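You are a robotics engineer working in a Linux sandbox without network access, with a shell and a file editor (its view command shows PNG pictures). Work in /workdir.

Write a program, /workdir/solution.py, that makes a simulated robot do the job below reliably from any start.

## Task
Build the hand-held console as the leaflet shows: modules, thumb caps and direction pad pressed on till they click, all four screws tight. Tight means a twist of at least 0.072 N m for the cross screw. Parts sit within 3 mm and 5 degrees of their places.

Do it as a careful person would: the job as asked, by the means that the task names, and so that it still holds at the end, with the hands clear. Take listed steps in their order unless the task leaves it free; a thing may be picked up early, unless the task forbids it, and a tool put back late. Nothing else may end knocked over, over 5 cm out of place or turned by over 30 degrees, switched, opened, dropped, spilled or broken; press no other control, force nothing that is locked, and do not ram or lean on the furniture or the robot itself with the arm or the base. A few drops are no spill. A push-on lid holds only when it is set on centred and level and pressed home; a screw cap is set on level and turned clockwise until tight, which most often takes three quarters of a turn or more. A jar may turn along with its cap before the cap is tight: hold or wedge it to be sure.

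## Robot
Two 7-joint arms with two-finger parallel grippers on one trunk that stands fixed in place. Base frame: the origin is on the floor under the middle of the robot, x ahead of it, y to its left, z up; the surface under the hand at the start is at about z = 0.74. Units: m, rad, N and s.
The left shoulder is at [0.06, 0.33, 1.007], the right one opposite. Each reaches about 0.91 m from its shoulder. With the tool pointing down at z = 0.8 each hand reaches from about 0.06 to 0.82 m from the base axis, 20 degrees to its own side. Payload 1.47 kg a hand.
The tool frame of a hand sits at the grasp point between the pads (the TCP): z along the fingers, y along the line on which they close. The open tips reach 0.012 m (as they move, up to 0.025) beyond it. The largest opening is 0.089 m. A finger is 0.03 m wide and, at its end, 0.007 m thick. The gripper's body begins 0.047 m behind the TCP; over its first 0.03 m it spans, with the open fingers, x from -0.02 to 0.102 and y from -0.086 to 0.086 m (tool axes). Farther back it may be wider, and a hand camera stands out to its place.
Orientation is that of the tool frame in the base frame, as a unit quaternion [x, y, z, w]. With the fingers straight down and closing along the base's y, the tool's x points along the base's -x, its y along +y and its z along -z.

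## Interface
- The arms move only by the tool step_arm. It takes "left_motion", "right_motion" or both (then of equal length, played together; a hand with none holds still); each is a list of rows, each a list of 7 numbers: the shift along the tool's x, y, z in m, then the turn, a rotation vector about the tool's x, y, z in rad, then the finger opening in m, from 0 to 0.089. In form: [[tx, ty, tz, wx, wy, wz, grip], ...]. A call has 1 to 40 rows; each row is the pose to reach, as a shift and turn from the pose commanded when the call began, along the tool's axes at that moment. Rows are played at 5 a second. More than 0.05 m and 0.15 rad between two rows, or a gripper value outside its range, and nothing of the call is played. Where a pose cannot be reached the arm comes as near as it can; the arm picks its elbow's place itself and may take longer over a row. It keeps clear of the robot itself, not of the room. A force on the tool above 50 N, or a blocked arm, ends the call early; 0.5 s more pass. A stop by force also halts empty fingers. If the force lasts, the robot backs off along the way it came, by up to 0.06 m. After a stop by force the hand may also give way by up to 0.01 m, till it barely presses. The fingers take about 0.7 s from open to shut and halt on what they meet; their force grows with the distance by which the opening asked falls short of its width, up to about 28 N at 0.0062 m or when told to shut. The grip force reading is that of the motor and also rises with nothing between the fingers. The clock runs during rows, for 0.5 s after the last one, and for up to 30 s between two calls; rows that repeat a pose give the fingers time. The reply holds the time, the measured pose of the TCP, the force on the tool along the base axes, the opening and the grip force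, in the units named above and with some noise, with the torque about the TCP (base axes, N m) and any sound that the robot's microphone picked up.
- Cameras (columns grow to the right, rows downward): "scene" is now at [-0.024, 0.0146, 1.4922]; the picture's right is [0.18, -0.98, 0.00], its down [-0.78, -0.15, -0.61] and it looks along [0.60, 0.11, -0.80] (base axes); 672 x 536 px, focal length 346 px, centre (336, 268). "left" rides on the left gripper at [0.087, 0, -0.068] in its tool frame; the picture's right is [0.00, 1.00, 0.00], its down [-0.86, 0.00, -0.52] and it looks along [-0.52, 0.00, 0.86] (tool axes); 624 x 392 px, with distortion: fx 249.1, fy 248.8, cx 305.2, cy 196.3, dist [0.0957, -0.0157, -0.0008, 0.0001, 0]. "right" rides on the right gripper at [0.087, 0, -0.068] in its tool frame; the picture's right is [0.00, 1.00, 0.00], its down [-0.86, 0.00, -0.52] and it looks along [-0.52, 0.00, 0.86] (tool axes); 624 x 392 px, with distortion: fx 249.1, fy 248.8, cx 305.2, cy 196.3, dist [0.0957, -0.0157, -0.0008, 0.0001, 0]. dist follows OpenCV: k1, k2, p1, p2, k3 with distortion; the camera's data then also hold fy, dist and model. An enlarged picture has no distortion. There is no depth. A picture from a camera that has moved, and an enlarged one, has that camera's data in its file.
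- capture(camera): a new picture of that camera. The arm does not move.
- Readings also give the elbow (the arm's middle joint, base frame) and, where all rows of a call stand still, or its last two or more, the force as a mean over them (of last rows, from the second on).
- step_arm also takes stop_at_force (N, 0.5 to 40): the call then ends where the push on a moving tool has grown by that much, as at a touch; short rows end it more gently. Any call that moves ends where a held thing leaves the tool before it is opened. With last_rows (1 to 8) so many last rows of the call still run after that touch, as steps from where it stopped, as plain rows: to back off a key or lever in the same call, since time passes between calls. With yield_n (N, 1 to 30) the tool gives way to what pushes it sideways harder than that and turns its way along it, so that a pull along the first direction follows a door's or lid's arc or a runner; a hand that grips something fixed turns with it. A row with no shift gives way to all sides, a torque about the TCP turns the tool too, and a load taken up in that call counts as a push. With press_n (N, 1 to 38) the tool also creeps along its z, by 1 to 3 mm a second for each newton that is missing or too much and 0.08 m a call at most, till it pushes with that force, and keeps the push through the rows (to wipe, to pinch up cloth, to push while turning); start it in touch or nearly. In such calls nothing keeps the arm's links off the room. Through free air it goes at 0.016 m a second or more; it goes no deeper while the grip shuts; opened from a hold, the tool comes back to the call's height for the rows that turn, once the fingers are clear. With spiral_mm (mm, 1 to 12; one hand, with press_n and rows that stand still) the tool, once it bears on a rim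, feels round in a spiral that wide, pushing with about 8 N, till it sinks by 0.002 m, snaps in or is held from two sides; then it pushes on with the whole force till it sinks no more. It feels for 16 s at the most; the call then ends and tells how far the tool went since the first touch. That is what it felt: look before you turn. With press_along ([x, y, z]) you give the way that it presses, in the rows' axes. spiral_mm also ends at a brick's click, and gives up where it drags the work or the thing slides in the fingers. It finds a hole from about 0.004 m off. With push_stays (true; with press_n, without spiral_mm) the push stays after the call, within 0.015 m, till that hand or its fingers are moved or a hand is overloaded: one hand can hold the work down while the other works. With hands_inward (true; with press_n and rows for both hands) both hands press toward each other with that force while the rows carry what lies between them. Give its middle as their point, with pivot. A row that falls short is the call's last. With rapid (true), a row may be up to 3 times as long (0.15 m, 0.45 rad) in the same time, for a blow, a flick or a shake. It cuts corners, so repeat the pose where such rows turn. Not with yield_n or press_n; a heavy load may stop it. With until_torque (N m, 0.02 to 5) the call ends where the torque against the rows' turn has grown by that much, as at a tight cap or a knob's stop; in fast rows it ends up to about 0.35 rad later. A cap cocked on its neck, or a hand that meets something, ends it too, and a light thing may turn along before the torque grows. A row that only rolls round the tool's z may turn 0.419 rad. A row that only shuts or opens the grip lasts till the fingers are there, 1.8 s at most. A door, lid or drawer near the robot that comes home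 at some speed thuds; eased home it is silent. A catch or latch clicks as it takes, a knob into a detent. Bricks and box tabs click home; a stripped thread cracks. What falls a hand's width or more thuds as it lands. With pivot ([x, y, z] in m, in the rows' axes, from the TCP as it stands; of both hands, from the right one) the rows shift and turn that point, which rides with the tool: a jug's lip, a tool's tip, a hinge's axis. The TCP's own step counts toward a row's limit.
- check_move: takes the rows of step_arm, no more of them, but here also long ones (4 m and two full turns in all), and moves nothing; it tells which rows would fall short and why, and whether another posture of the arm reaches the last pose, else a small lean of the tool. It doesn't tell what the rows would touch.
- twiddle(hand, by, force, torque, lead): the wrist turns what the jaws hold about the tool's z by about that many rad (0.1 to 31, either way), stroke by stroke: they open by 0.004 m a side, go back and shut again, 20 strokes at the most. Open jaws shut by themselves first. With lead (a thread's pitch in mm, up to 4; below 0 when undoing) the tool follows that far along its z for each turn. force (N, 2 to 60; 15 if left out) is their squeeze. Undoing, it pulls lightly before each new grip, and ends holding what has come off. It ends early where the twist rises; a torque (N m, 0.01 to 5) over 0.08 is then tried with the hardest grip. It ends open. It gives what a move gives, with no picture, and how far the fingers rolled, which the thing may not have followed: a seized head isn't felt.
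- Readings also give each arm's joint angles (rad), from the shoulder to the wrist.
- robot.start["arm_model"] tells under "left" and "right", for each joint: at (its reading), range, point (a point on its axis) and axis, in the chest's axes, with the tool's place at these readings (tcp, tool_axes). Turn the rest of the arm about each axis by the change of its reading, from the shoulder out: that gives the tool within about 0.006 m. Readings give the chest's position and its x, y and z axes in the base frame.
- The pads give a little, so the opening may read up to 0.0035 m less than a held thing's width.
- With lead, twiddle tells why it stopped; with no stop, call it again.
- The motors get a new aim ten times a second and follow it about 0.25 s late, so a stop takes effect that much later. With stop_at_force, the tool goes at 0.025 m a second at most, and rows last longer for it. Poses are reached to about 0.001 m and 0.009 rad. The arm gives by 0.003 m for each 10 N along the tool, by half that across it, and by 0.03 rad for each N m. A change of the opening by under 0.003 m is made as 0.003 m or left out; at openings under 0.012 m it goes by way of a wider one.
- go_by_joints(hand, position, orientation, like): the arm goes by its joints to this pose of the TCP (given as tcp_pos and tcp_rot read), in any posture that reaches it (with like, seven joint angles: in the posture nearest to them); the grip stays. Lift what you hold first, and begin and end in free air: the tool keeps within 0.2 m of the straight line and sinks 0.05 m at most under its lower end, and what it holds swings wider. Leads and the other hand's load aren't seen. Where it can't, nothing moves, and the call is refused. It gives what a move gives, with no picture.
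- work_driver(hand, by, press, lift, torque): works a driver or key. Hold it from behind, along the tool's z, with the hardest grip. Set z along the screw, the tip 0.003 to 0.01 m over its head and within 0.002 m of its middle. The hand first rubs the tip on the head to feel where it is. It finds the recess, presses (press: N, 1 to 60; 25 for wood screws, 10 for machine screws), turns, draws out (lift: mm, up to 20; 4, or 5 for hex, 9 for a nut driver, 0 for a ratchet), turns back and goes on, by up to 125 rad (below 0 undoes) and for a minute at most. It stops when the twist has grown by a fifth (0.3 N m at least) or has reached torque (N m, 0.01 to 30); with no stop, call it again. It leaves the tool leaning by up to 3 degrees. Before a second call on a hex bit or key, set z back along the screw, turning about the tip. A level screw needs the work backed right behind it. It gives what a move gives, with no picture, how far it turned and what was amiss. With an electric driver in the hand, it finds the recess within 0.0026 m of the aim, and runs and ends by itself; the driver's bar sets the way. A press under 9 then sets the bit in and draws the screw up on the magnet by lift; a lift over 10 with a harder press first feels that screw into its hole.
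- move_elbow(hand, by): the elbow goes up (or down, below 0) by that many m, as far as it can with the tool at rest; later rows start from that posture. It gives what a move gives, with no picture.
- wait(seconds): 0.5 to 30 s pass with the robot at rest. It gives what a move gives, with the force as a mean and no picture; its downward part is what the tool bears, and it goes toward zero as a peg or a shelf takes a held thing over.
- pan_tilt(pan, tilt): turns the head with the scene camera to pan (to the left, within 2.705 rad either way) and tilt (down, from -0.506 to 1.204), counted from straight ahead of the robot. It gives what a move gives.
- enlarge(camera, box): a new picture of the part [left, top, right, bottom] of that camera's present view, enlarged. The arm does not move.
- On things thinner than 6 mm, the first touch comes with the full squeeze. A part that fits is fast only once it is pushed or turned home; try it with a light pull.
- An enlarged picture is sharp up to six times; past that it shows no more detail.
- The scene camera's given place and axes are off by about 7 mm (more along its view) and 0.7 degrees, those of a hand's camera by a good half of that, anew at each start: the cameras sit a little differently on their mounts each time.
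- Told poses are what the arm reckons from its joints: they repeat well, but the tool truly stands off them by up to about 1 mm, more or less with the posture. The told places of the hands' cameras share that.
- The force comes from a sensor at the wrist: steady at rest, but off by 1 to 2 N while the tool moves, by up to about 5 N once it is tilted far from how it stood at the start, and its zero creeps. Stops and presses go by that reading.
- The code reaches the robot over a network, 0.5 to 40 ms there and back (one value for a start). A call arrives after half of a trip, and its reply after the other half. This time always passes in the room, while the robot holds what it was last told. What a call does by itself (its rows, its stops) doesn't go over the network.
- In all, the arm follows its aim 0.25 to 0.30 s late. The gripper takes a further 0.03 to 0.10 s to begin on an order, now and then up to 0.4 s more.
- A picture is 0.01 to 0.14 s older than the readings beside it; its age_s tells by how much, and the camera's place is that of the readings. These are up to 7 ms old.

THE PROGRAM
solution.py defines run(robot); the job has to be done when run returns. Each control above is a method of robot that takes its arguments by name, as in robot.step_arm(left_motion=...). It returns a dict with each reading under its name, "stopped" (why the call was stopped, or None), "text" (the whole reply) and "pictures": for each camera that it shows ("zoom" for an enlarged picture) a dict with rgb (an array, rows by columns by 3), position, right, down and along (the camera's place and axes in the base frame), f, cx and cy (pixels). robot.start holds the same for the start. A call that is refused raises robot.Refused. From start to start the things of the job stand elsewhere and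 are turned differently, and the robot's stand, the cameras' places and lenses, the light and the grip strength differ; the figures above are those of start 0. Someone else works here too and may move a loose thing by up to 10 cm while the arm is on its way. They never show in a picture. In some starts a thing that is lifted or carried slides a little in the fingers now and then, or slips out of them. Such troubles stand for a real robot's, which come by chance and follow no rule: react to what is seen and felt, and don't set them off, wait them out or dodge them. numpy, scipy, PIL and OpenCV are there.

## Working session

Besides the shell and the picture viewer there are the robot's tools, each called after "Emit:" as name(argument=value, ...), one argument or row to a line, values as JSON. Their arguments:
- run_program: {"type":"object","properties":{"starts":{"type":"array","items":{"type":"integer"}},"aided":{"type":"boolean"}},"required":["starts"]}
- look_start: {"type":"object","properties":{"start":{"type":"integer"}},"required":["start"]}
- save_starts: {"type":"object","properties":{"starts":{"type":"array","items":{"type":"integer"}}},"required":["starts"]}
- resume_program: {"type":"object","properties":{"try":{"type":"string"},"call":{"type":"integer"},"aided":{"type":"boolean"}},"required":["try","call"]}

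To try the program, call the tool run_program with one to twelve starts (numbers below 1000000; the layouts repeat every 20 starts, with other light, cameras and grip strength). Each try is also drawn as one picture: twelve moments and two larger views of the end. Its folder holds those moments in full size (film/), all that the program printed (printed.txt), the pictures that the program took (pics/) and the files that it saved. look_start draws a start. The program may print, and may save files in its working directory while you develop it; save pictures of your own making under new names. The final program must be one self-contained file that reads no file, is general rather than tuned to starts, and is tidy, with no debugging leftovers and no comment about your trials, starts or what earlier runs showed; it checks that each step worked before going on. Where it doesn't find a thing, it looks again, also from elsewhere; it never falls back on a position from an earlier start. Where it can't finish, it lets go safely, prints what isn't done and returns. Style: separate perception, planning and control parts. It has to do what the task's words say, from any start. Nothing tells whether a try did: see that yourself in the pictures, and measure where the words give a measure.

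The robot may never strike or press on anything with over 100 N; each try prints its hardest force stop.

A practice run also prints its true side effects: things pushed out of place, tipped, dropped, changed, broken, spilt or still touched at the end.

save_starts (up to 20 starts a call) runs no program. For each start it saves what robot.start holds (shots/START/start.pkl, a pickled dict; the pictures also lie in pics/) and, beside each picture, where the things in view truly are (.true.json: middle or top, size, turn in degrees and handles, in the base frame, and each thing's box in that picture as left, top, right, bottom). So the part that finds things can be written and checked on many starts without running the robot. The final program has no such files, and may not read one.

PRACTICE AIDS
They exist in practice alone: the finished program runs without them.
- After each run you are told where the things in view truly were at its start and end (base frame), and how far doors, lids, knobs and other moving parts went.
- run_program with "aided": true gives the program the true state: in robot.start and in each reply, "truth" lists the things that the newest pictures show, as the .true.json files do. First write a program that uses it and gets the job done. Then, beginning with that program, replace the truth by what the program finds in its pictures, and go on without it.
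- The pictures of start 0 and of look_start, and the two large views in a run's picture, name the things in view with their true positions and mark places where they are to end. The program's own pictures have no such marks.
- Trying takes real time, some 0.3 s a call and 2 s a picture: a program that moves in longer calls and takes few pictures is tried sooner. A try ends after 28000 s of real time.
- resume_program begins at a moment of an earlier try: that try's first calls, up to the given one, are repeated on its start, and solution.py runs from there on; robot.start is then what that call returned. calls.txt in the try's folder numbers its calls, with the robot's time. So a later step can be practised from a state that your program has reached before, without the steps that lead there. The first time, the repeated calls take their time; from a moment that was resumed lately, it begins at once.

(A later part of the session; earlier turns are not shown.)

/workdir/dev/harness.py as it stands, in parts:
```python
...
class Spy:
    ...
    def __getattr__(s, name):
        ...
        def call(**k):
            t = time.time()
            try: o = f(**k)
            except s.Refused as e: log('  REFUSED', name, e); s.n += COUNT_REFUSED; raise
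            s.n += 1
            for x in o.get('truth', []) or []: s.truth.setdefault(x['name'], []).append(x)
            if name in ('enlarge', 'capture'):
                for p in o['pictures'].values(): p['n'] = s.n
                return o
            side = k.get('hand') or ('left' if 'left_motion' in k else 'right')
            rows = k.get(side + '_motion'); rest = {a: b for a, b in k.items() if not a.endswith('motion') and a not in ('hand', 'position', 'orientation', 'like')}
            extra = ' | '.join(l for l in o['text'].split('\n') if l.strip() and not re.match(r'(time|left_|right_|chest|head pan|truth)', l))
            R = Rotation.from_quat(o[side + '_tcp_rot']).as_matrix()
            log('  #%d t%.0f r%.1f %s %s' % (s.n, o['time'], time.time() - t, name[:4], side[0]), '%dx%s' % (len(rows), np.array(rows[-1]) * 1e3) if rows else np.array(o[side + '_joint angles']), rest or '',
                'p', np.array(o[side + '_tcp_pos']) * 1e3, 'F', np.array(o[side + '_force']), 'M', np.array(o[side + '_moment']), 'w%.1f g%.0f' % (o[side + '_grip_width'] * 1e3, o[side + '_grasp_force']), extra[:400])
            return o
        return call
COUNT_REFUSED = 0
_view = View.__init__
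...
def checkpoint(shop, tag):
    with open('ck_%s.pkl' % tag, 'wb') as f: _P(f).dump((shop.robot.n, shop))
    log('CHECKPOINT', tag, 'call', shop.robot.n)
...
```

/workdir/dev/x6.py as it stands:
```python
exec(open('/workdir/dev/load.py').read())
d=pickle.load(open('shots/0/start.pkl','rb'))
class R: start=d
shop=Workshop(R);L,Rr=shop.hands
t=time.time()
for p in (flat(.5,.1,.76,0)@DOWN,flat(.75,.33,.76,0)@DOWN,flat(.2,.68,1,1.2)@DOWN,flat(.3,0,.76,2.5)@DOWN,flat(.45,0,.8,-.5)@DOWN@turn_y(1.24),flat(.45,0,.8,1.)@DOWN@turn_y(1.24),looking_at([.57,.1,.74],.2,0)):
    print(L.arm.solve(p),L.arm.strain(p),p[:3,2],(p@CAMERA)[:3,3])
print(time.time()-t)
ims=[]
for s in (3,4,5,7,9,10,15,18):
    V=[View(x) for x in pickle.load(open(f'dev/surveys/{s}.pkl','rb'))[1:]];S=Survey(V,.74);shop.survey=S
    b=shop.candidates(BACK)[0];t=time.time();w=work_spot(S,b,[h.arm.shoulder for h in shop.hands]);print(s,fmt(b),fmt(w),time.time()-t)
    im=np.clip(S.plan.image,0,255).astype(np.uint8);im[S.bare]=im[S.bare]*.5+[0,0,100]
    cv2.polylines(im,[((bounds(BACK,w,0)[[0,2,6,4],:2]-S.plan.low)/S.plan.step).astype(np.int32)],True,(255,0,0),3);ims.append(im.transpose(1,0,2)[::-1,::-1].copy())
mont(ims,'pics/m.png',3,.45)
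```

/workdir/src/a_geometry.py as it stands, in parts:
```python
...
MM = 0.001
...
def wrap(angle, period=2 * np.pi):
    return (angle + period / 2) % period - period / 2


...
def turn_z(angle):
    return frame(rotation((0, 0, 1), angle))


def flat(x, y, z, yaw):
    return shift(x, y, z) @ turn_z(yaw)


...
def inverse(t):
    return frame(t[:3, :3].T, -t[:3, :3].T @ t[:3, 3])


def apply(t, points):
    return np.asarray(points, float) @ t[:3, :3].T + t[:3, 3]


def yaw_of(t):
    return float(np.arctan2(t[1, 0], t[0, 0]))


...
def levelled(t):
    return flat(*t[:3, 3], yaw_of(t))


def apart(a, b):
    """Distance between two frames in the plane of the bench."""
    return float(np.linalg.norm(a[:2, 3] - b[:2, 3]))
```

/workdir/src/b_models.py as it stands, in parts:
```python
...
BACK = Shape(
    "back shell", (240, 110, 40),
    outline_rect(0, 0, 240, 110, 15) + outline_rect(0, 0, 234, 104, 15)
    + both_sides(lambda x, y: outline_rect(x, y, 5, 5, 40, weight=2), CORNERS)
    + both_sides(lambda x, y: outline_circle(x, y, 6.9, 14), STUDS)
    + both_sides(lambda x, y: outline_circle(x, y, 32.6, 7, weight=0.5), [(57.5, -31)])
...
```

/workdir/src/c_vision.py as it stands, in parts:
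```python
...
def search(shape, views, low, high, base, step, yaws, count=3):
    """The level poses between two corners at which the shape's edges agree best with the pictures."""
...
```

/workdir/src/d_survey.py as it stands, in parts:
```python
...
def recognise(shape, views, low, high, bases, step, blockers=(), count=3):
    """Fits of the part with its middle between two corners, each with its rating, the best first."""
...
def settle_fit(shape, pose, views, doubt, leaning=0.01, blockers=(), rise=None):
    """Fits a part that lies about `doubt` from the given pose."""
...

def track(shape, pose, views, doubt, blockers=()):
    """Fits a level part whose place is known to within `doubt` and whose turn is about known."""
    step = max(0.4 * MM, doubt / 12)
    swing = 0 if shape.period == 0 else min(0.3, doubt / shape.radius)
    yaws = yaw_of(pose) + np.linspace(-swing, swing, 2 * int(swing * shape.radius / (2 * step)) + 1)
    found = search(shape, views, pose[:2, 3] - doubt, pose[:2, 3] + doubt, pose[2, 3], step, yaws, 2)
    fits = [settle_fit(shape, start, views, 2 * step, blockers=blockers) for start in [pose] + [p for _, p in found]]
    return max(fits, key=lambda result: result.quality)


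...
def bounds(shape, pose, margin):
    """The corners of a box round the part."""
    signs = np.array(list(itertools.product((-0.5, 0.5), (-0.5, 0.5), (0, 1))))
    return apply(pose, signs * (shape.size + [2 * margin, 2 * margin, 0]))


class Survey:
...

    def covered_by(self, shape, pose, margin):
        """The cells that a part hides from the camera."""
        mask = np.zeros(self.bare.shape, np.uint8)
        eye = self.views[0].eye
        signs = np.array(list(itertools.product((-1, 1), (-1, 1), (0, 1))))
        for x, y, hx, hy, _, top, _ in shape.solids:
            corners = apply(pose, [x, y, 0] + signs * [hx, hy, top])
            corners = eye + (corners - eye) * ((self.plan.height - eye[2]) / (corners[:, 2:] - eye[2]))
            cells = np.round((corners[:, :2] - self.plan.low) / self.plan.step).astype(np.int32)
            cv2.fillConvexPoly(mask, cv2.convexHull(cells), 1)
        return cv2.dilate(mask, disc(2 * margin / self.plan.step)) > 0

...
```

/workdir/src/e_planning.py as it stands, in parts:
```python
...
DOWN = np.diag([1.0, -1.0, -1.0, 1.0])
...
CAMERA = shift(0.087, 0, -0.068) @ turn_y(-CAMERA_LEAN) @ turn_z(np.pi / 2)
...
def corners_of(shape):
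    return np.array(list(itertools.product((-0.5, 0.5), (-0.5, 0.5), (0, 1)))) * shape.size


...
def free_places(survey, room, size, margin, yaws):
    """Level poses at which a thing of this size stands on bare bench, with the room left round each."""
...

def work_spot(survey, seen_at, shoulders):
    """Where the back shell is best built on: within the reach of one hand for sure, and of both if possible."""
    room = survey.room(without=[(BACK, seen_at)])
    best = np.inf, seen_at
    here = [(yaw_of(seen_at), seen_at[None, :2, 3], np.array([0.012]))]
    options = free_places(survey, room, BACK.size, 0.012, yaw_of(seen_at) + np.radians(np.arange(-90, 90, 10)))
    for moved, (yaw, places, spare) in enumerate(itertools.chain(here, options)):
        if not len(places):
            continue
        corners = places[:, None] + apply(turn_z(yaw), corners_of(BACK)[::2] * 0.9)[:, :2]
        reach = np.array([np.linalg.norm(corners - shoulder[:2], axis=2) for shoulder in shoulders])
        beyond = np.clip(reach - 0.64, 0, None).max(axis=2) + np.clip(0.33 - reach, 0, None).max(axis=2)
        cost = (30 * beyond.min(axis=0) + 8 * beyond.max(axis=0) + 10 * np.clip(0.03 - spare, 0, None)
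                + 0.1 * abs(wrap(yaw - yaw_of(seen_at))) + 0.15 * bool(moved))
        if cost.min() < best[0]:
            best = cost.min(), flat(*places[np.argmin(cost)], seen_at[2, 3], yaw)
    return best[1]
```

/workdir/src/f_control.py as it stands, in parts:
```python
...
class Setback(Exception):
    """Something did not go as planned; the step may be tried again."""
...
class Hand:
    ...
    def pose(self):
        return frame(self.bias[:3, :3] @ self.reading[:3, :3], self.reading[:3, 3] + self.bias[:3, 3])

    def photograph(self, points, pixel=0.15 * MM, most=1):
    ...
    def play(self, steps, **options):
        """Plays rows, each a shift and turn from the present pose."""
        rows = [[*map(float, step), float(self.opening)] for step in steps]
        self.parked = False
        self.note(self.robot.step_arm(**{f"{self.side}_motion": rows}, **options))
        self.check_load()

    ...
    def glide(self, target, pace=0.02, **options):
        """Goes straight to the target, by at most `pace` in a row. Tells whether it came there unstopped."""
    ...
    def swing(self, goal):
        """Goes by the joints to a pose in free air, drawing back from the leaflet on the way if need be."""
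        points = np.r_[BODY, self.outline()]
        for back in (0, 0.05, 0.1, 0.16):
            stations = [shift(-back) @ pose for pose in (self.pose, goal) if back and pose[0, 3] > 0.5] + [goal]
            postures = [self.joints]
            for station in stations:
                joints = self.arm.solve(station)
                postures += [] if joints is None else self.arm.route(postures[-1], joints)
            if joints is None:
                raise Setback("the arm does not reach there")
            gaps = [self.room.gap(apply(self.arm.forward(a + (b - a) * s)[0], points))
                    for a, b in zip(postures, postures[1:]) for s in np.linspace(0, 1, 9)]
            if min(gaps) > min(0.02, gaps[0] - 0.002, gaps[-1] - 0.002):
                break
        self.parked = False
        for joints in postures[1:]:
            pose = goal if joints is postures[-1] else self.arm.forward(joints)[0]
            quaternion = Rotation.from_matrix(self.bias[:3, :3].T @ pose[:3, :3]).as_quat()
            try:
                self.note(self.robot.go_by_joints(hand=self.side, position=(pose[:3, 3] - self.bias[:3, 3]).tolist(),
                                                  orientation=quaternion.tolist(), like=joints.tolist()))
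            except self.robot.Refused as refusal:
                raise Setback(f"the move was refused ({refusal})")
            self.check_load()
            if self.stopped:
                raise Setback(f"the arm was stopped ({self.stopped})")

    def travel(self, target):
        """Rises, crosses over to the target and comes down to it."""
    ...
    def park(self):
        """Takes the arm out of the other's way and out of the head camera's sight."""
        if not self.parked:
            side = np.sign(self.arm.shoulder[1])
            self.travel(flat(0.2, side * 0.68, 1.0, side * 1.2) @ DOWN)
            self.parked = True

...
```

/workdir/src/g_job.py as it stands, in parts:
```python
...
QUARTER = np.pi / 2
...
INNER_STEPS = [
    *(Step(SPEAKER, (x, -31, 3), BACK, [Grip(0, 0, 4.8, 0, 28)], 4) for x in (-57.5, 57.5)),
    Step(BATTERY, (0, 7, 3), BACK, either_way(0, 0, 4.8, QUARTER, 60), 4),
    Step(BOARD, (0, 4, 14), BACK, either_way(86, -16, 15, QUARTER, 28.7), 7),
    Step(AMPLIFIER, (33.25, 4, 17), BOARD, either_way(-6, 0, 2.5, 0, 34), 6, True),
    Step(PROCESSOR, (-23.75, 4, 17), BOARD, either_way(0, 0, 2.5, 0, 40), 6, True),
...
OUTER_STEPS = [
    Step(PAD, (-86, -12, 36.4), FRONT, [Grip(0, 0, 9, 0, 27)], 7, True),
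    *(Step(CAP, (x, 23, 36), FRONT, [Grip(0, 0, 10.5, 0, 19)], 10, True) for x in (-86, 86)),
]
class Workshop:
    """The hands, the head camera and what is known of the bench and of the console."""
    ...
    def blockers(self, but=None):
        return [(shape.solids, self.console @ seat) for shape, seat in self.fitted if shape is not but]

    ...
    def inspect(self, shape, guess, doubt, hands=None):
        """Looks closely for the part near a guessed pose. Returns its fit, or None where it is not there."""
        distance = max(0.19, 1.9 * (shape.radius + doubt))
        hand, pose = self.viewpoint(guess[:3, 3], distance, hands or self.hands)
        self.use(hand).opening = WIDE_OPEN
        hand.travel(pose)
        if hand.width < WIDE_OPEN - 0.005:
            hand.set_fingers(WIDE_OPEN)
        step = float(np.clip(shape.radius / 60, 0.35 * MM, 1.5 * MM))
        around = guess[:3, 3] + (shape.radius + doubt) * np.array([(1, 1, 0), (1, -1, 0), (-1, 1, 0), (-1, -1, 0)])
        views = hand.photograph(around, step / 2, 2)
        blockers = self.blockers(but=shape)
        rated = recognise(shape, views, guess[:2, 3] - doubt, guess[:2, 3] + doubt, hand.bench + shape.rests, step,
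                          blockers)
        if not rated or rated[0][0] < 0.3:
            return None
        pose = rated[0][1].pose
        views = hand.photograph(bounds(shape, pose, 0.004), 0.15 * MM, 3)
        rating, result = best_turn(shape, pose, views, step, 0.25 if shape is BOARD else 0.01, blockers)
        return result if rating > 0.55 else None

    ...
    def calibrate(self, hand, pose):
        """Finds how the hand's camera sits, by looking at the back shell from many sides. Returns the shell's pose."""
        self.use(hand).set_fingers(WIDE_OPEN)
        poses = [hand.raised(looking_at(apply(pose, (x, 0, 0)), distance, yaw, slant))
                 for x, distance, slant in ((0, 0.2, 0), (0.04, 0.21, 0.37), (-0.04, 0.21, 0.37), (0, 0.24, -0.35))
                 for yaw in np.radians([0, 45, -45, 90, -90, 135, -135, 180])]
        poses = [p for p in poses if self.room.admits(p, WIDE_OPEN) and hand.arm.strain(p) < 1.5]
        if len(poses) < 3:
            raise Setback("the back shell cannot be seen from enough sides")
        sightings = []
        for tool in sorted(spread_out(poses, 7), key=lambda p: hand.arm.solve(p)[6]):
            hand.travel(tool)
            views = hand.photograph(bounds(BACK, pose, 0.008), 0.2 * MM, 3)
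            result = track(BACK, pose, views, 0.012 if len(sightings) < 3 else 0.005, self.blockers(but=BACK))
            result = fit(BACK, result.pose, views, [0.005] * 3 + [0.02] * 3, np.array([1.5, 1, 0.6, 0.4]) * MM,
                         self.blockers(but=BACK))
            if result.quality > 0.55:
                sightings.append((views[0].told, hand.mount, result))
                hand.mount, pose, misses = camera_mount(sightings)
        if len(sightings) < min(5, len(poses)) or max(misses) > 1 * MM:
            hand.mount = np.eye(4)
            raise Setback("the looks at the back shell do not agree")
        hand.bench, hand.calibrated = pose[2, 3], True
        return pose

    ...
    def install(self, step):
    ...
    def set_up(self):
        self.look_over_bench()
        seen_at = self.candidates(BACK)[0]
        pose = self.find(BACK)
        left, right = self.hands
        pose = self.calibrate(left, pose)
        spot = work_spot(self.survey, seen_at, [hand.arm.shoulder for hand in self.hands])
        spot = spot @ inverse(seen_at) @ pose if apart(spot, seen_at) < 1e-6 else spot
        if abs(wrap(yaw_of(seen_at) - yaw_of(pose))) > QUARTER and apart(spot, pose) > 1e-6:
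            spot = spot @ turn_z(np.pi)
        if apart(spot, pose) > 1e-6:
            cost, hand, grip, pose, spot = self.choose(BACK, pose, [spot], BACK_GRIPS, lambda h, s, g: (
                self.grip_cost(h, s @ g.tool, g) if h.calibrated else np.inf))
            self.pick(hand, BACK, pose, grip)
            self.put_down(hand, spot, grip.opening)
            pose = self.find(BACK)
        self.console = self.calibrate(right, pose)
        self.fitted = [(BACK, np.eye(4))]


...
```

View /workdir/pics/m.png

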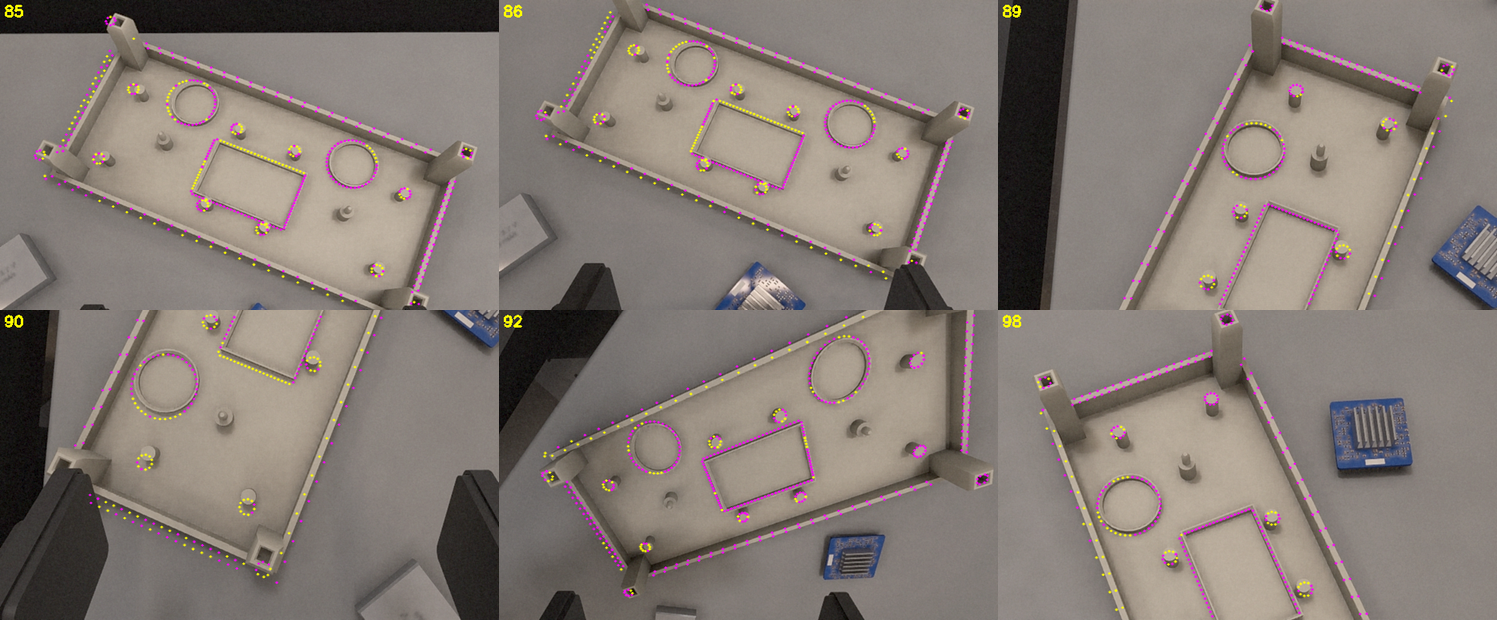

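```bash
cd /workdir; python3 - <<'E'
def sub(p,a,b):
    s=open(p).read(); assert s.count(a)==1,(p,a,s.count(a)); open(p,'w').write(s.replace(a,b))
sub('src/d_survey.py','''def track(shape, pose, views, doubt, blockers=()):''','''def track(shape, pose, views, doubt, blockers=(), rises=(0.0,)):''')
sub('src/d_survey.py','''    found = search(shape, views, pose[:2, 3] - doubt, pose[:2, 3] + doubt, pose[2, 3], step, yaws, 2)
    fits = [settle_fit(shape, start, views, 2 * step, blockers=blockers) for start in [pose] + [p for _, p in found]]
''','''    found = [entry for rise in rises
             for entry in search(shape, views, pose[:2, 3] - doubt, pose[:2, 3] + doubt, pose[2, 3] + rise, step, yaws, 2)]
    starts = [pose] + [start for _, start in sorted(found, key=lambda entry: -entry[0])[:3]]
    fits = [settle_fit(shape, start, views, 2 * step, blockers=blockers) for start in starts]
''')
s=open('src/e_planning.py').read()
s=s[:s.index('def work_spot')]+'''def work_spot(survey, seen_at, shoulders):
    """Where the back shell is best built on: within reach of the nearer hand for sure, and of both if possible."""
    room = survey.room(without=[(BACK, seen_at)])
    near, far = sorted(shoulders, key=lambda shoulder: np.linalg.norm(shoulder - seen_at[:3, 3]))
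    best = np.inf, seen_at
    here = [(yaw_of(seen_at), seen_at[None, :2, 3], np.array([0.03]))]
    options = free_places(survey, room, BACK.size, 0.012, yaw_of(seen_at) + np.radians(np.arange(-90, 90, 10)))
    for moved, (yaw, places, spare) in enumerate(itertools.chain(here, options)):
        if not len(places):
            continue
        corners, ends = (places[:, None] + apply(turn_z(yaw), points)[:, :2]
                         for points in (corners_of(BACK)[::2], [(-0.086, 0, 0), (0.086, 0, 0)]))
        first, second = np.linalg.norm(corners - near[:2], axis=2), np.linalg.norm(ends - far[:2], axis=2)
        cost = (40 * np.clip(np.maximum(first - 0.68, 0.29 - first), 0, None).max(axis=1)
                + np.clip(15 * (second.max(axis=1) - 0.65), 0, 0.9) + 0.5 * second.max(axis=1)
                + 20 * np.clip(survey.front_edge() + 0.05 - corners[..., 0].min(axis=1), 0, None)
                + 30 * np.clip(0.032 - spare, 0, None) + 0.05 * abs(wrap(yaw - yaw_of(seen_at))) + 0.1 * bool(moved))
        if cost.min() < best[0]:
            best = cost.min(), flat(*places[np.argmin(cost)], seen_at[2, 3], yaw)
    return best[1]
'''
open('src/e_planning.py','w').write(s)
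sub('src/d_survey.py','''    def covered_by(''','''    def front_edge(self):
        middle = np.abs(self.plan.points[:, 0, 1]) < 0.2
        return float(self.plan.points[0, np.argmax(self.bare[middle].mean(axis=0) > 0.5), 0])

    def covered_by(''')
sub('src/g_job.py','''            hand.travel(tool)
            views = hand.photograph(bounds(BACK, pose, 0.008), 0.2 * MM, 3)
            result = track(BACK, pose, views, 0.012 if len(sightings) < 3 else 0.005, self.blockers(but=BACK))
''','''            try:
                hand.travel(tool)
            except Setback:
                continue
            views = hand.photograph(bounds(BACK, pose, 0.008), 0.2 * MM, 3)
            doubt = 0.014 if len(sightings) < 3 else 0.005
            result = track(BACK, pose, views, doubt, self.blockers(but=BACK), np.arange(0.001 - doubt, doubt, 0.004))
''')
sub('src/g_job.py','''            if result.quality > 0.55:
                sightings''','''            if result.quality > 0.7:
                sightings''')
sub('src/g_job.py','''        rated = recognise(shape, views, guess[:2, 3] - doubt, guess[:2, 3] + doubt, hand.bench + shape.rests, step,
                          blockers)
''','''        bases = hand.bench + (shape.rests if hand.calibrated else np.linspace(-0.008, 0.008, 4))
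        rated = recognise(shape, views, guess[:2, 3] - doubt, guess[:2, 3] + doubt, bases, step, blockers)
''')
sub('src/g_job.py','''        spot = spot @ inverse(seen_at) @ pose if apart(spot, seen_at) < 1e-6 else spot
        if abs(wrap(yaw_of(seen_at) - yaw_of(pose))) > QUARTER and apart(spot, pose) > 1e-6:
            spot = spot @ turn_z(np.pi)
        if apart(spot, pose) > 1e-6:
''','''        if not np.allclose(spot, levelled(seen_at)):
            spot = flat(*(spot[:3, 3] + pose[:3, 3] - seen_at[:3, 3]),
                        yaw_of(pose) + wrap(yaw_of(spot) - yaw_of(seen_at)))
''')
sub('src/f_control.py','''            except self.robot.Refused as refusal:
                raise Setback(f"the move was refused ({refusal})")
''','''            except self.robot.Refused:
                self.glide(pose, 0.03, stop_at_force=10)
                if np.linalg.norm(self.pose[:3, 3] - pose[:3, 3]) > 0.005:
                    raise Setback("the arm finds no way there") from None
''')
sub('dev/harness.py',"(time|left_|right_|chest|head pan|truth)","(time|left_|right_|chest|head pan|truth|left joints allow|right joints allow)")
sub('dev/harness.py',"extra[:400])","extra[:400], 'STOP:' + o['stopped'] if o.get('stopped') else '')")
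sub('dev/harness.py',"COUNT_REFUSED = 0","COUNT_REFUSED = 1")
E
cat > dev/sub.py <<'E'
def sub(p,a,b):
    p='/workdir/'+(p if '/' in p else __import__('glob').glob('/workdir/src/'+p+'*')[0][9:])
    s=open(p).read(); assert s.count(a)==1,(p,a,s.count(a)); open(p,'w').write(s.replace(a,b))
def between(p,a,b,new):
    p='/workdir/'+(p if '/' in p else __import__('glob').glob('/workdir/src/'+p+'*')[0][9:])
    s=open(p).read(); assert s.count(a)==1,(p,a,s.count(a)); i=s.index(a); j=s.index(b,i+1) if b else len(s); open(p,'w').write(s[:i]+new+s[j:])
E
python3 dev/x6.py | tail -8; ./mk m1
```

```text
3 (388.8 188.5 739.9 yaw 84.2 tilt 1.0) (296.0 -164.0 739.9 yaw 94.2 tilt 0.0) 0.5435869693756104
4 (397.9 208.0 740.8 yaw -157.1 tilt 0.3) (400.0 -100.0 740.8 yaw -147.1 tilt 0.0) 0.43706297874450684
5 (612.0 -36.2 737.6 yaw -85.2 tilt 0.2) (544.0 12.0 737.6 yaw -65.2 tilt 0.0) 0.4448251724243164
7 (603.5 182.8 741.6 yaw -84.2 tilt 0.4) (603.5 182.8 741.6 yaw -84.2 tilt 0.0) 0.4677565097808838
9 (446.3 106.0 739.3 yaw -22.8 tilt 0.5) (446.3 106.0 739.3 yaw -22.8 tilt 0.0) 0.4311032295227051
10 (563.5 58.3 740.4 yaw 89.5 tilt 0.7) (563.5 58.3 740.4 yaw 89.5 tilt 0.0) 0.4244270324707031
15 (469.8 226.8 739.6 yaw 177.3 tilt 0.4) (368.0 -108.0 739.6 yaw 127.3 tilt 0.0) 0.41938209533691406
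18 (691.4 115.6 740.8 yaw 89.6 tilt 0.3) (424.0 -84.0 740.8 yaw 89.6 tilt 0.0) 0.4340817928314209
```

View /workdir/pics/m.png

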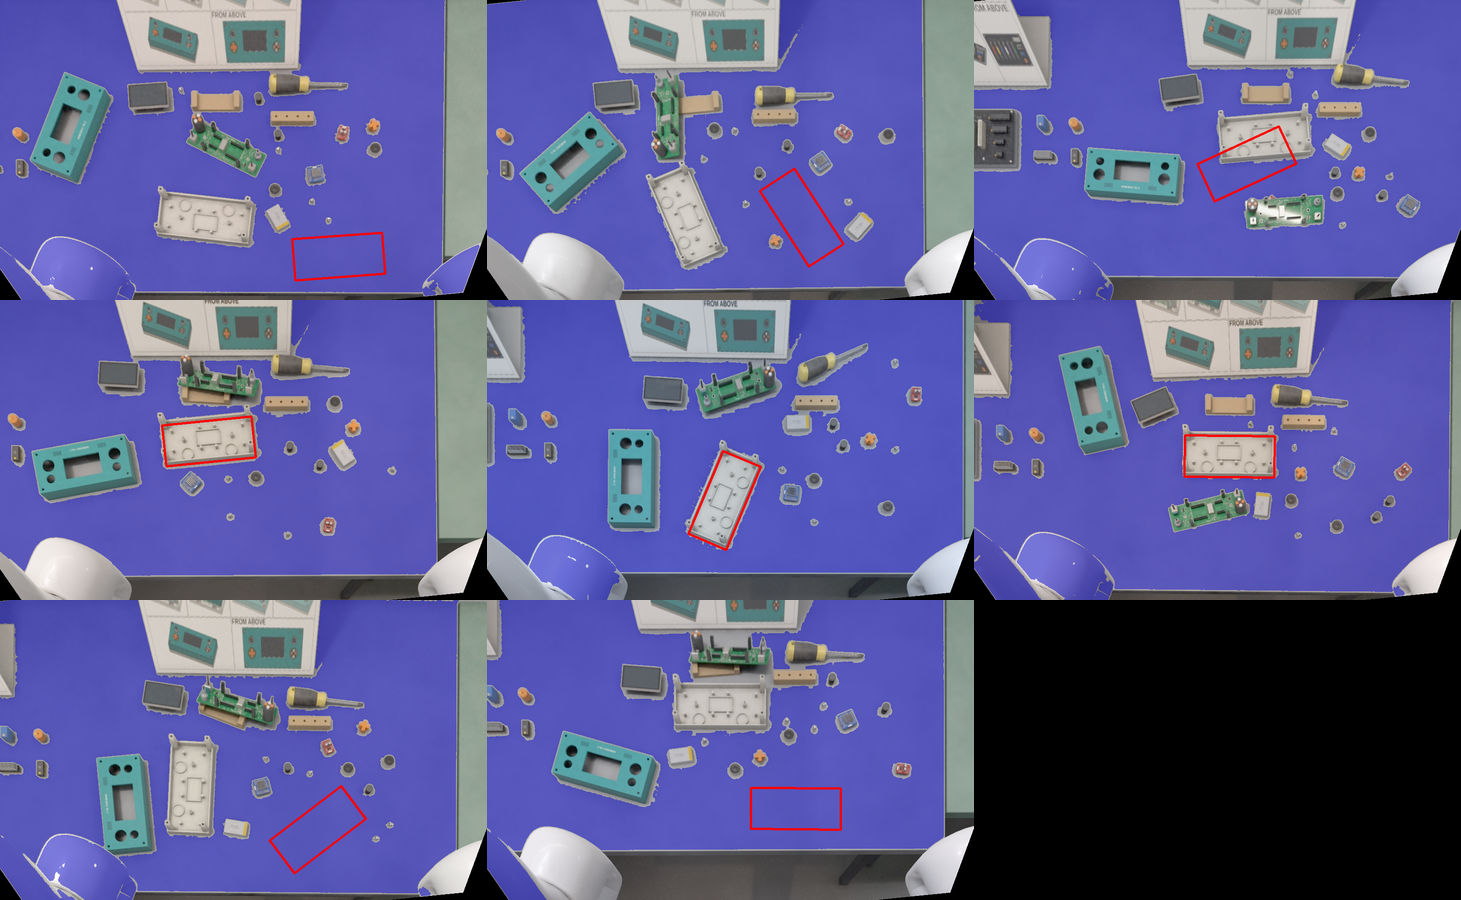

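```bash
cd /workdir; cat > dev/m1.py <<'E'
def main(robot):
    shop = Workshop(Spy(robot))
    shop.set_up(); checkpoint(shop, 'setup')
    for k, step in enumerate(INNER_STEPS + OUTER_STEPS):
        shop.install(step); checkpoint(shop, k)
E
./mk m1
```

```text
(no output)
```

Emit:
run_program(
  starts=[0],
)

```text
start 0: the program ran to its end; ended at 192 s after 157 calls; force stops 0; side effects: none; picture: runs/009_start0/film.png
truly, at the start (base frame, m): beige back shell middle [0.573, 0.107, 0.76], turned -92.0 degrees; silver flat battery middle [0.385, -0.046, 0.745], turned 127.0 degrees; green main board middle [0.687, 0.122, 0.77], turned -90.0 degrees; black screen middle [0.632, 0.345, 0.757], turned -59.0 degrees; teal front shell middle [0.445, 0.411, 0.754], turned -63.0 degrees; round speaker middle [0.665, -0.201, 0.744], turned 134.0 degrees; round speaker middle [0.461, -0.31, 0.744], turned 36.0 degrees; blue processor module middle [0.424, 0.12, 0.747], turned -41.0 degrees; red amplifier module middle [0.542, -0.322, 0.747], turned -96.0 degrees; black thumb cap middle [0.591, -0.218, 0.748], turned -160.0 degrees; black thumb cap middle [0.413, -0.238, 0.748], turned -40.0 degrees; orange direction pad middle [0.518, -0.083, 0.747], turned 12.0 degrees; cross screw middle [0.656, -0.18, 0.744], turned 110.0 degrees; cross screw middle [0.765, -0.036, 0.744], turned -73.0 degrees; cross screw middle [0.606, -0.064, 0.744], turned 72.0 degrees; screw block middle [0.654, -0.085, 0.747], turned -90.0 degrees
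truly, at the end (base frame, m): beige back shell middle [0.282, -0.171, 0.76], turned -92.0 degrees; silver flat battery middle [0.385, -0.046, 0.745], turned 127.0 degrees; green main board middle [0.687, 0.122, 0.77], turned -90.0 degrees; black screen middle [0.632, 0.345, 0.757], turned -59.0 degrees; teal front shell middle [0.445, 0.411, 0.754], turned -63.0 degrees; round speaker middle [0.665, -0.201, 0.744], turned 134.0 degrees; round speaker middle [0.253, -0.112, 0.747], turned 34.0 degrees; blue processor module middle [0.424, 0.12, 0.747], turned -41.0 degrees; red amplifier module middle [0.542, -0.322, 0.747], turned -96.0 degrees; black thumb cap middle [0.591, -0.218, 0.748], turned -160.0 degrees; black thumb cap middle [0.413, -0.238, 0.748], turned -40.0 degrees; orange direction pad middle [0.518, -0.083, 0.747], turned 12.0 degrees; cross screw middle [0.656, -0.18, 0.744], turned 110.0 degrees; cross screw middle [0.606, -0.064, 0.744], turned 72.0 degrees; cross screwdriver middle [0.72, -0.157, 0.755], turned -91.0 degrees; screw block middle [0.654, -0.085, 0.747], turned -90.0 degrees
short by 1.7
seated speaker [ -0.06   0.06   0.64  -5.69 -24.56  -0.57] 0.92 0.8
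Traceback (most recent call last):
  File "solution.py", line 1627, in run
    try: main(robot)
         ~~~~^^^^^^^
  File "solution.py", line 1635, in main
    shop.install(step); checkpoint(shop, k)
    ~~~~~~~~~~~~^^^^^^
  File "solution.py", line 1587, in g
    return f(s, *a, **k)
  File "solution.py", line 1480, in install
    raise Setback("no way")
<run_path>.Setback: no way
```

```bash
cd /workdir; grep -n "mount\|CHECK" runs/009_start0/log.txt | cut -c1-200 | tail -9; sed -n '/CHECKPOINT setup/,$p' runs/009_start0/log.txt | cut -c1-250 | grep -v "go_b" | head -90
```

```text
91:    mount [0. 0. 0. 0. 0. 0.] (280.6 -169.7 734.9 yaw -92.0 tilt 0.3) [0.]
95:    mount [-0.85  1.39 -0.25  2.42 -1.76  0.15] (281.5 -171.0 735.0 yaw -92.0 tilt 0.1) [0.04 0.04]
99:    mount [ 0.1   0.58 -3.48  1.8  -5.25 -3.32] (281.4 -171.0 738.3 yaw -91.8 tilt 0.1) [0.03 0.08 0.09]
104:    mount [-0.22  0.26 -3.44  1.9  -3.5  -3.37] (281.0 -170.9 738.2 yaw -91.7 tilt 0.0) [0.13 0.31 0.09 0.25]
109:    mount [-0.52  0.51 -3.49  1.64 -3.31 -5.43] (281.2 -171.2 738.3 yaw -91.6 tilt 0.0) [0.14 0.18 0.14 0.68 0.31]
113:    mount [-0.43  0.55 -3.35  1.99 -2.99 -5.45] (281.3 -171.1 738.2 yaw -91.6 tilt 0.1) [0.04 0.2  0.12 0.6  0.5  0.2 ]
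117:    mount [-0.36  0.39 -3.17  1.54 -3.11 -5.51] (281.3 -171.0 738.0 yaw -91.6 tilt 0.0) [0.06 0.22 0.09 0.56 0.63 0.18 0.43]
118:CHECKPOINT setup call 105
203:CHECKPOINT 0 call 148
CHECKPOINT setup call 105
> install speaker [100s]
> find speaker [100s]
> candidates speaker [100s]
    recognise speaker [10, 14] (672.8 -497.2 740.1 yaw 0.0 tilt 0.0) q0.12 s7 rating 0.05 moved 
    recognise speaker [14] (212.4 -416.2 739.9 yaw 0.0 tilt 0.0) q0.28 s17 rating 0.28 moved 
    recognise speaker [14] (204.9 -398.8 740.0 yaw 0.0 tilt 0.0) q0.26 s16 rating 0.08 moved 
    recognise speaker [9, 10, 14] (543.6 -322.8 740.0 yaw 0.0 tilt 0.0) q0.47 s28 rating 0.25 moved 
    recognise speaker [9, 10, 13, 14] (460.0 -310.6 739.8 yaw 0.0 tilt 0.1) q0.60 s36 rating 0.60 moved 
    recognise speaker [13, 14] (411.8 -240.7 739.9 yaw 0.0 tilt 0.1) q0.40 s47 rating 0.40 moved 
    recognise speaker [9, 10] (588.2 -220.6 740.1 yaw 0.0 tilt 0.2) q0.43 s52 rating 0.43 moved 
    recognise speaker [9, 10] (662.3 -200.0 739.9 yaw 0.0 tilt 0.2) q0.59 s52 rating 0.59 moved 
    recognise speaker [9] (644.1 -132.5 739.9 yaw 0.0 tilt 0.1) q0.36 s22 rating 0.20 moved 
    recognise speaker [9] (639.0 -132.1 740.3 yaw -0.0 tilt 0.1) q0.30 s18 rating 0.21 moved 
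    recognise speaker [9, 13] (512.3 -90.5 740.1 yaw 0.0 tilt 0.1) q0.36 s22 rating 0.27 moved 
    recognise speaker [9] (644.0 -103.5 739.9 yaw -0.0 tilt 0.0) q0.27 s16 rating 0.10 moved 
    recognise speaker [13] (378.8 -31.2 740.0 yaw -0.0 tilt 0.0) q0.26 s16 rating 0.08 moved 
    recognise speaker [9] (779.0 -57.1 740.0 yaw 0.0 tilt 0.1) q0.40 s24 rating 0.40 moved 
    recognise speaker [9] (591.2 -68.7 740.0 yaw -0.0 tilt 0.0) q0.17 s10 rating 0.11 moved 
    recognise speaker [9] (643.7 -43.5 739.9 yaw 0.0 tilt 0.0) q0.33 s20 rating 0.14 moved 
    recognise speaker [9] (759.8 -35.4 740.2 yaw -0.0 tilt 0.0) q0.37 s22 rating 0.26 moved 
    recognise speaker [9] (779.9 24.1 740.0 yaw 0.0 tilt 0.1) q0.41 s25 rating 0.31 moved 
    recognise speaker [8, 9] (542.9 92.6 739.9 yaw 0.0 tilt 0.1) q0.27 s33 rating 0.15 moved 
    recognise speaker [8, 9] (778.3 82.0 740.0 yaw -0.0 tilt 0.1) q0.36 s28 rating 0.36 moved 
    recognise speaker [8, 9] (603.9 79.9 740.0 yaw -0.0 tilt 0.1) q0.33 s33 rating 0.18 moved 
    recognise speaker [8, 9, 12, 13] (421.1 124.7 740.0 yaw -0.0 tilt 0.1) q0.52 s73 rating 0.52 moved 
    recognise speaker [8, 9] (543.4 114.2 740.0 yaw -0.0 tilt 0.0) q0.30 s36 rating 0.17 moved 
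    recognise speaker [8, 9] (605.1 113.4 740.0 yaw 0.0 tilt 0.1) q0.44 s53 rating 0.23 moved 
    recognise speaker [8, 9] (783.1 182.8 740.0 yaw -0.0 tilt 0.1) q0.32 s39 rating 0.20 moved 
    recognise speaker [8] (776.8 307.6 740.0 yaw -0.0 tilt 0.1) q0.28 s17 rating 0.26 moved 
    recognise speaker [8] (487.4 335.3 739.9 yaw -0.0 tilt 0.1) q0.39 s23 rating 0.39 moved 
    recognise speaker [7, 8, 11, 12] (406.6 492.6 740.1 yaw 0.0 tilt 0.1) q0.40 s35 rating 0.40 moved 
    recognise speaker [11] (181.3 545.2 739.9 yaw 0.0 tilt 0.0) q0.16 s10 rating 0.05 moved 
> inspect speaker (460.0 -310.6 739.8 yaw 0.0 tilt 0.1)  [101s]
    recognise speaker [108, 109] (459.9 -310.1 737.8 yaw 0.0 tilt 0.0) q1.00 s120 rating 1.00 moved 
    best_turn speaker [110] (459.9 -310.0 737.8 yaw -0.0 tilt 0.0) q1.00 s60 rating 1.00 moved [ 0.05  0.08  0.02 -0.14  0.08 -0.  ]
> choose speaker (459.9 -310.0 737.8 yaw -0.0 tilt 0.0)    [106s]
> pick right speaker (459.9 -310.0 737.8 yaw -0.0 tilt 0.0)  [106s]
  #112 t147 r0.4 step r 2x[ 0.  0.  0.  0.  0.  0. 40.]  p [ 410.3 -309.5  819. ] F [ 0.  -0.3  0. ] M [ 0.05  0.   -0.01] w39.6 g0  
    track speaker [113] (459.6 -310.1 738.1 yaw -0.0 tilt 0.0) q0.98 s59  moved [-0.31 -0.05  0.28 -0.08 -0.32 -0.  ]
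  #114 t148 r0.2 step r 1x[  0.02  -0.02 -12.01   0.     0.     0.    40.  ]  p [ 410.2 -309.5  831.3] F [ 0.  -0.3 -0.1] M [ 0.04 -0.02 -0.01] w39.6 g0  
  #115 t149 r0.3 step r 2x[50.3  -0.28  0.55 -2.15 -3.34 -3.   40.  ]  p [ 461.2 -309.   830.2] F [-0.2  0.3 -0.1] M [-0.05 -0.06 -0.02] w39.6 g0  
  #116 t151 r0.7 step r 5x[-0.68  0.47 45.27 -2.15  0.66 -3.   40.  ] {'stop_at_force': 5} p [ 459.4 -309.2  785. ] F [ 0.3 -0.3 -0.4] M [0.05 0.04 0.  ] w39.6 g0  
    settle_fit speaker [113, 117] (459.8 -310.1 738.5 yaw 0.0 tilt 0.6) q0.97 s116  moved [ 0.15  0.02  0.35 -1.25 -9.77 -0.  ]
    settle_fit speaker [117] (459.5 -310.0 738.2 yaw 0.0 tilt 0.5) q0.96 s57  moved [-0.26  0.04 -0.27 -0.91  1.66 -0.  ]
  #118 t152 r0.3 step r 1x[ 0.84  0.19 -0.38  4.78  9.51  5.9  40.  ]  p [ 460.6 -309.   786.2] F [-0.2 -0.1 -0.2] M [ 0.02 -0.03 -0.01] w39.6 g0  
  #119 t153 r0.2 step r 1x[-0.37  0.39  0.81 -7.18  1.52 -2.17 40.  ]  p [ 460.6 -310.1  785. ] F [ 0.1 -0.4  0.4] M [ 0.07  0.01 -0.01] w39.6 g0  
  #120 t154 r0.2 step r 1x[-0.36 -0.71 -0.39  2.83  1.52 -4.12 40.  ]  p [ 459.4 -309.2  785. ] F [ 0.   0.  -0.1] M [-0.01  0.   -0.01] w39.6 g0  
  #121 t154 r0.3 step r 1x[ 0.84  0.19 -0.37  2.78  1.51  5.88 40.  ]  p [ 460.6 -308.8  786. ] F [ 0.2 -0.2 -0.4] M [0.03 0.02 0.  ] w39.6 g0  
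  #122 t155 r0.2 step r 1x[-0.36  0.59  0.62  2.83  1.52 -4.12 40.  ]  p [ 460.5 -310.2  785. ] F [-0.1 -0.2  0. ] M [ 0.03 -0.02 -0.01] w39.6 g0  
  #123 t158 r0.9 step r 11x[-0.55 -0.72 15.82 -7.22 -8.49  5.82 40.  ] {'stop_at_force': 3.5} p [ 460.1 -309.   769.3] F [-0.1  0.   0.1] M [ 0.   -0.04 -0.01] w39.6 g0  
  #124 t160 r0.8 step r 2x[ 0.  0.  0.  0.  0.  0. 20.]  p [ 459.9 -309.   768.8] F [ 0.1 -0.1  0.1] M [0.01 0.01 0.  ] w27.5 g27  
  #125 t161 r0.6 step r 4x[ 0.05  0.02 -6.    0.    0.    0.   20.  ]  p [ 460.  -309.2  775.4] F [ 0.1 -0.1 -0.1] M [ 0.01  0.01 -0.01] w27.5 g27  
  #126 t163 r0.8 step r 5x[  0.52   0.25 -61.1    0.     0.     0.    20.  ]  p [ 460.2 -309.5  836.6] F [ 0.4 -0.2 -0.3] M [ 0.03  0.05 -0.01] w27.5 g28  
> offer right speaker (0.0 0.0 0.0 yaw 90.0 tilt 0.0) [114s]
> check_hold right [115s]
    fit speaker [128] (191.1 -111.5 805.8 yaw -1.4 tilt 0.9) q0.92 s52  moved [ -0.21  -0.44  -0.04 -16.73   3.21  -0.  ]
> sight_console right speaker   [117s]
    track back shell [129, 130] (281.4 -170.8 738.0 yaw -91.6 tilt 0.2) q0.92 s228  moved [-0.19  0.16 -0.05  1.76  2.45 -0.83]
  #131 t166 r0.6 step r 3x[60.79 -0.19 -0.36 18.57  4.92  4.78 20.  ]  p [ 253.7 -111.7  836.5] F [ 0.  -0.1  0.2] M [ 0.03 -0.02 -0.01] w27.5 g27  
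  #132 t169 r1.3 step r 6x[-0.93  1.11 56.12  2.52  1.1  -7.22 20.  ] {'stop_at_force': 5} p [ 252.3 -112.1  780.3] F [ 0.  -0.1  0. ] M [ 0.02  0.   -0.01] w27.5 g28  
> check_hold right [119s]
    fit speaker [133] (251.7 -112.5 749.8 yaw -1.5 tilt 0.4) q0.91 s51  moved [-0.13  0.01 -0.08 -0.48  1.55 -0.  ]
> sight_console right speaker   [120s]
    settle_fit back shell [129, 130, 134] (281.5 -170.9 738.1 yaw -91.6 tilt 0.1) q0.89 s313  moved [ 0.04  0.02  0.17 -0.12 -1.7   0.38]
  #135 t170 r0.4 step r 1x[ 0.37 -0.08  2.71 -4.79 -2.75  1.42 20.  ]  p [ 252.6 -111.8  777.8] F [ 0.3 -0.2  0. ] M [ 0.04  0.04 -0.01] w27.5 g27  
  #136 t171 r0.4 step r 1x[ 0.1   0.18  0.2   5.34  5.08  1.38 20.  ]  p [ 252.5 -112.   777.8] F [ 0.2 -0.1 -0.2] M [ 0.01  0.02 -0.01] w27.5 g27  
> insert right speaker (251.9 -112.6 770.5 yaw -1.9 tilt 179.1)  [121s]
  #137 t172 r0.4 step r 2x[ 0.  0.  0.  0.  0.  0. 20.]  p [ 252.4 -112.   777.8] F [ 0.3 -0.1 -0.3] M [ 0.02  0.05 -0.01] w27.5 g28  
  #138 t174 r1.0 step r 13x[-0.07  0.17  7.7   0.    0.    0.   20.  ] {'stop_at_force': 3.0} p [ 252.9 -111.9  773.4] F [-0.2 -0.1 -0.1] M [ 0.05 -0.01  0.  ] w27.5 g28 stopped in row 9 (right hand): the force on the tool changed by as much as was a
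  #139 t175 r0.6 step r 2x[ 0.  0.  0.  0.  0.  0. 20.]  p [ 252.9 -111.9  773.3] F [-0.3 -0.1  0.1] M [ 0.07 -0.01  0.  ] w27.5 g28  
short by 1.7
  #140 t176 r0.5 step r 2x[ 0.  0.  0.  0.  0.  0. 35.]  p [ 252.9 -111.9  773.3] F [-0.3  0.  -0.1] M [ 0.01 -0.05  0.  ] w34.3 g0  
  #141 t178 r0.4 step r 4x[  0.11  -0.26 -12.     0.     0.     0.    35.  ]  p [ 252.8 -112.2  785.7] F [ 0.   0.  -0.2] M [ 0.    0.   -0.01] w34.3 g0  
  #142 t179 r0.4 step r 4x[  0.44  -1.02 -46.42   0.     0.     0.    35.  ]  p [ 253.2 -112.6  832.3] F [-0.2  0.1 -0.2] M [-0.01 -0.04 -0.01] w34.3 g0  
> verify right speaker (0.0 0.0 0.0 yaw 90.0 tilt 0.0) [124s]
  #143 t180 r0.4 step r 1x[  0.1   -0.22 -10.     0.     0.     0.    89.  ]  p [ 252.9 -112.2  841.8] F [ 0.3 -0.4 -0.1] M [0.06 0.04 0.  ] w88.9 g0  
  #146 t182 r0.4 step r 4x[-69.62   0.07 -10.42   0.55   0.25  -1.31  89.  ]  p [ 183.4 -110.5  851.8] F [-0.1  0.  -0.2] M [ 0.01 -0.02 -0.01] w88.9 g0  
    settle_fit speaker [144, 145, 147, 148] (252.6 -112.7 742.3 yaw -1.6 tilt 1.7) q0.92 s220  moved [  0.54  -0.14   1.13  -6.25 -26.89  -0.05]
    settle_fit back shell [144, 145, 147, 148] (282.1 -171.1 738.7 yaw -91.6 tilt 0.2) q0.80 s187  moved [ 0.18  0.63  0.59  2.33 -0.57  0.52]
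seated speaker [ -0.06   0.06   0.64  -5.69 -24.56  -0.57] 0.92 0.8
CHECKPOINT 0 call 148
> install speaker [127s]
> find speaker [127s]
> candidates speaker [127s]
    recognise speaker [10, 14] (672.8 -497.2 740.1 yaw 0.0 tilt 0.0) q0.12 s7 rating 0.05 moved 
    recognise speaker [14] (212.4 -416.2 739.9 yaw 0.0 tilt 0.0) q0.28 s17 rating 0.28 moved 
    recognise speaker [14] (204.9 -398.8 740.0 yaw 0.0 tilt 0.0) q0.26 s16 rating 0.08 moved 
    recognise speaker [9, 10, 14] (543.6 -322.8 740.0 yaw 0.0 tilt 0.0) q0.47 s28 rating 0.25 moved 
    recognise speaker [9, 10, 13, 14] (460.0 -310.6 739.8 yaw 0.0 tilt 0.1) q0.60 s36 rating 0.60 moved 
```

```bash
cd /workdir; cat > dev/m2.py <<'E'
def main(robot):
    shop = Workshop(Spy(robot))
    L,R=shop.hands; R.park()
    L.travel(flat(.48,.05,.84,0)@DOWN)
    out=[]
    def go(six,n=1,tag=''):
        L.play([np.array(six)*1e-3]*n)
        p=L.reading; v=L.photograph(np.array([[.55,.1,.74]]))
        out.append((tag,np.array(six),p,v[0].told@inverse(CAMERA),L.joints))
    for ax in (0,1,2):
        for s in [.2]*8+[-.2]*8:
            six=np.zeros(6);six[ax]=s;go(six,1,ax)
    for k in range(4): go(np.zeros(6),3,'rest')
    for s in [2]*6+[-2]*6: go([0,0,0,0,0,s],1,'yaw')
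    for s in [3,-3]*4: go([0,0,s,0,0,0],4,'updown')
    pickle.dump(out,open('out.pkl','wb'))
E
./mk m2
```

```text
(no output)
```

Emit:
run_program(
  starts=[0],
)

```text
start 0: the program ran to its end; ended at 74 s after 147 calls; force stops 0; side effects: none; picture: runs/010_start0/film.png
truly, at the start (base frame, m): beige back shell middle [0.573, 0.107, 0.76], turned -92.0 degrees; silver flat battery middle [0.385, -0.046, 0.745], turned 127.0 degrees; green main board middle [0.687, 0.122, 0.77], turned -90.0 degrees; black screen middle [0.632, 0.345, 0.757], turned -59.0 degrees; teal front shell middle [0.445, 0.411, 0.754], turned -63.0 degrees; round speaker middle [0.665, -0.201, 0.744], turned 134.0 degrees; round speaker middle [0.461, -0.31, 0.744], turned 36.0 degrees; blue processor module middle [0.424, 0.12, 0.747], turned -41.0 degrees; red amplifier module middle [0.542, -0.322, 0.747], turned -96.0 degrees; black thumb cap middle [0.591, -0.218, 0.748], turned -160.0 degrees; black thumb cap middle [0.413, -0.238, 0.748], turned -40.0 degrees; orange direction pad middle [0.518, -0.083, 0.747], turned 12.0 degrees; cross screw middle [0.656, -0.18, 0.744], turned 110.0 degrees; cross screw middle [0.765, -0.036, 0.744], turned -73.0 degrees; cross screw middle [0.606, -0.064, 0.744], turned 72.0 degrees; screw block middle [0.654, -0.085, 0.747], turned -90.0 degrees
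truly, at the end (base frame, m): beige back shell middle [0.573, 0.107, 0.76], turned -92.0 degrees; silver flat battery middle [0.385, -0.046, 0.745], turned 127.0 degrees; green main board middle [0.687, 0.122, 0.77], turned -90.0 degrees; black screen middle [0.632, 0.345, 0.757], turned -59.0 degrees; teal front shell middle [0.445, 0.411, 0.754], turned -63.0 degrees; round speaker middle [0.665, -0.201, 0.744], turned 134.0 degrees; round speaker middle [0.461, -0.31, 0.744], turned 36.0 degrees; blue processor module middle [0.424, 0.12, 0.747], turned -41.0 degrees; red amplifier module middle [0.542, -0.322, 0.747], turned -96.0 degrees; black thumb cap middle [0.591, -0.218, 0.748], turned -160.0 degrees; black thumb cap middle [0.413, -0.238, 0.748], turned -40.0 degrees; orange direction pad middle [0.518, -0.083, 0.747], turned 12.0 degrees; cross screw middle [0.656, -0.18, 0.744], turned 110.0 degrees; cross screw middle [0.606, -0.064, 0.744], turned 72.0 degrees; board trestle middle [0.687, 0.122, 0.747], turned -90.0 degrees; screw block middle [0.654, -0.085, 0.747], turned -90.0 degrees
```

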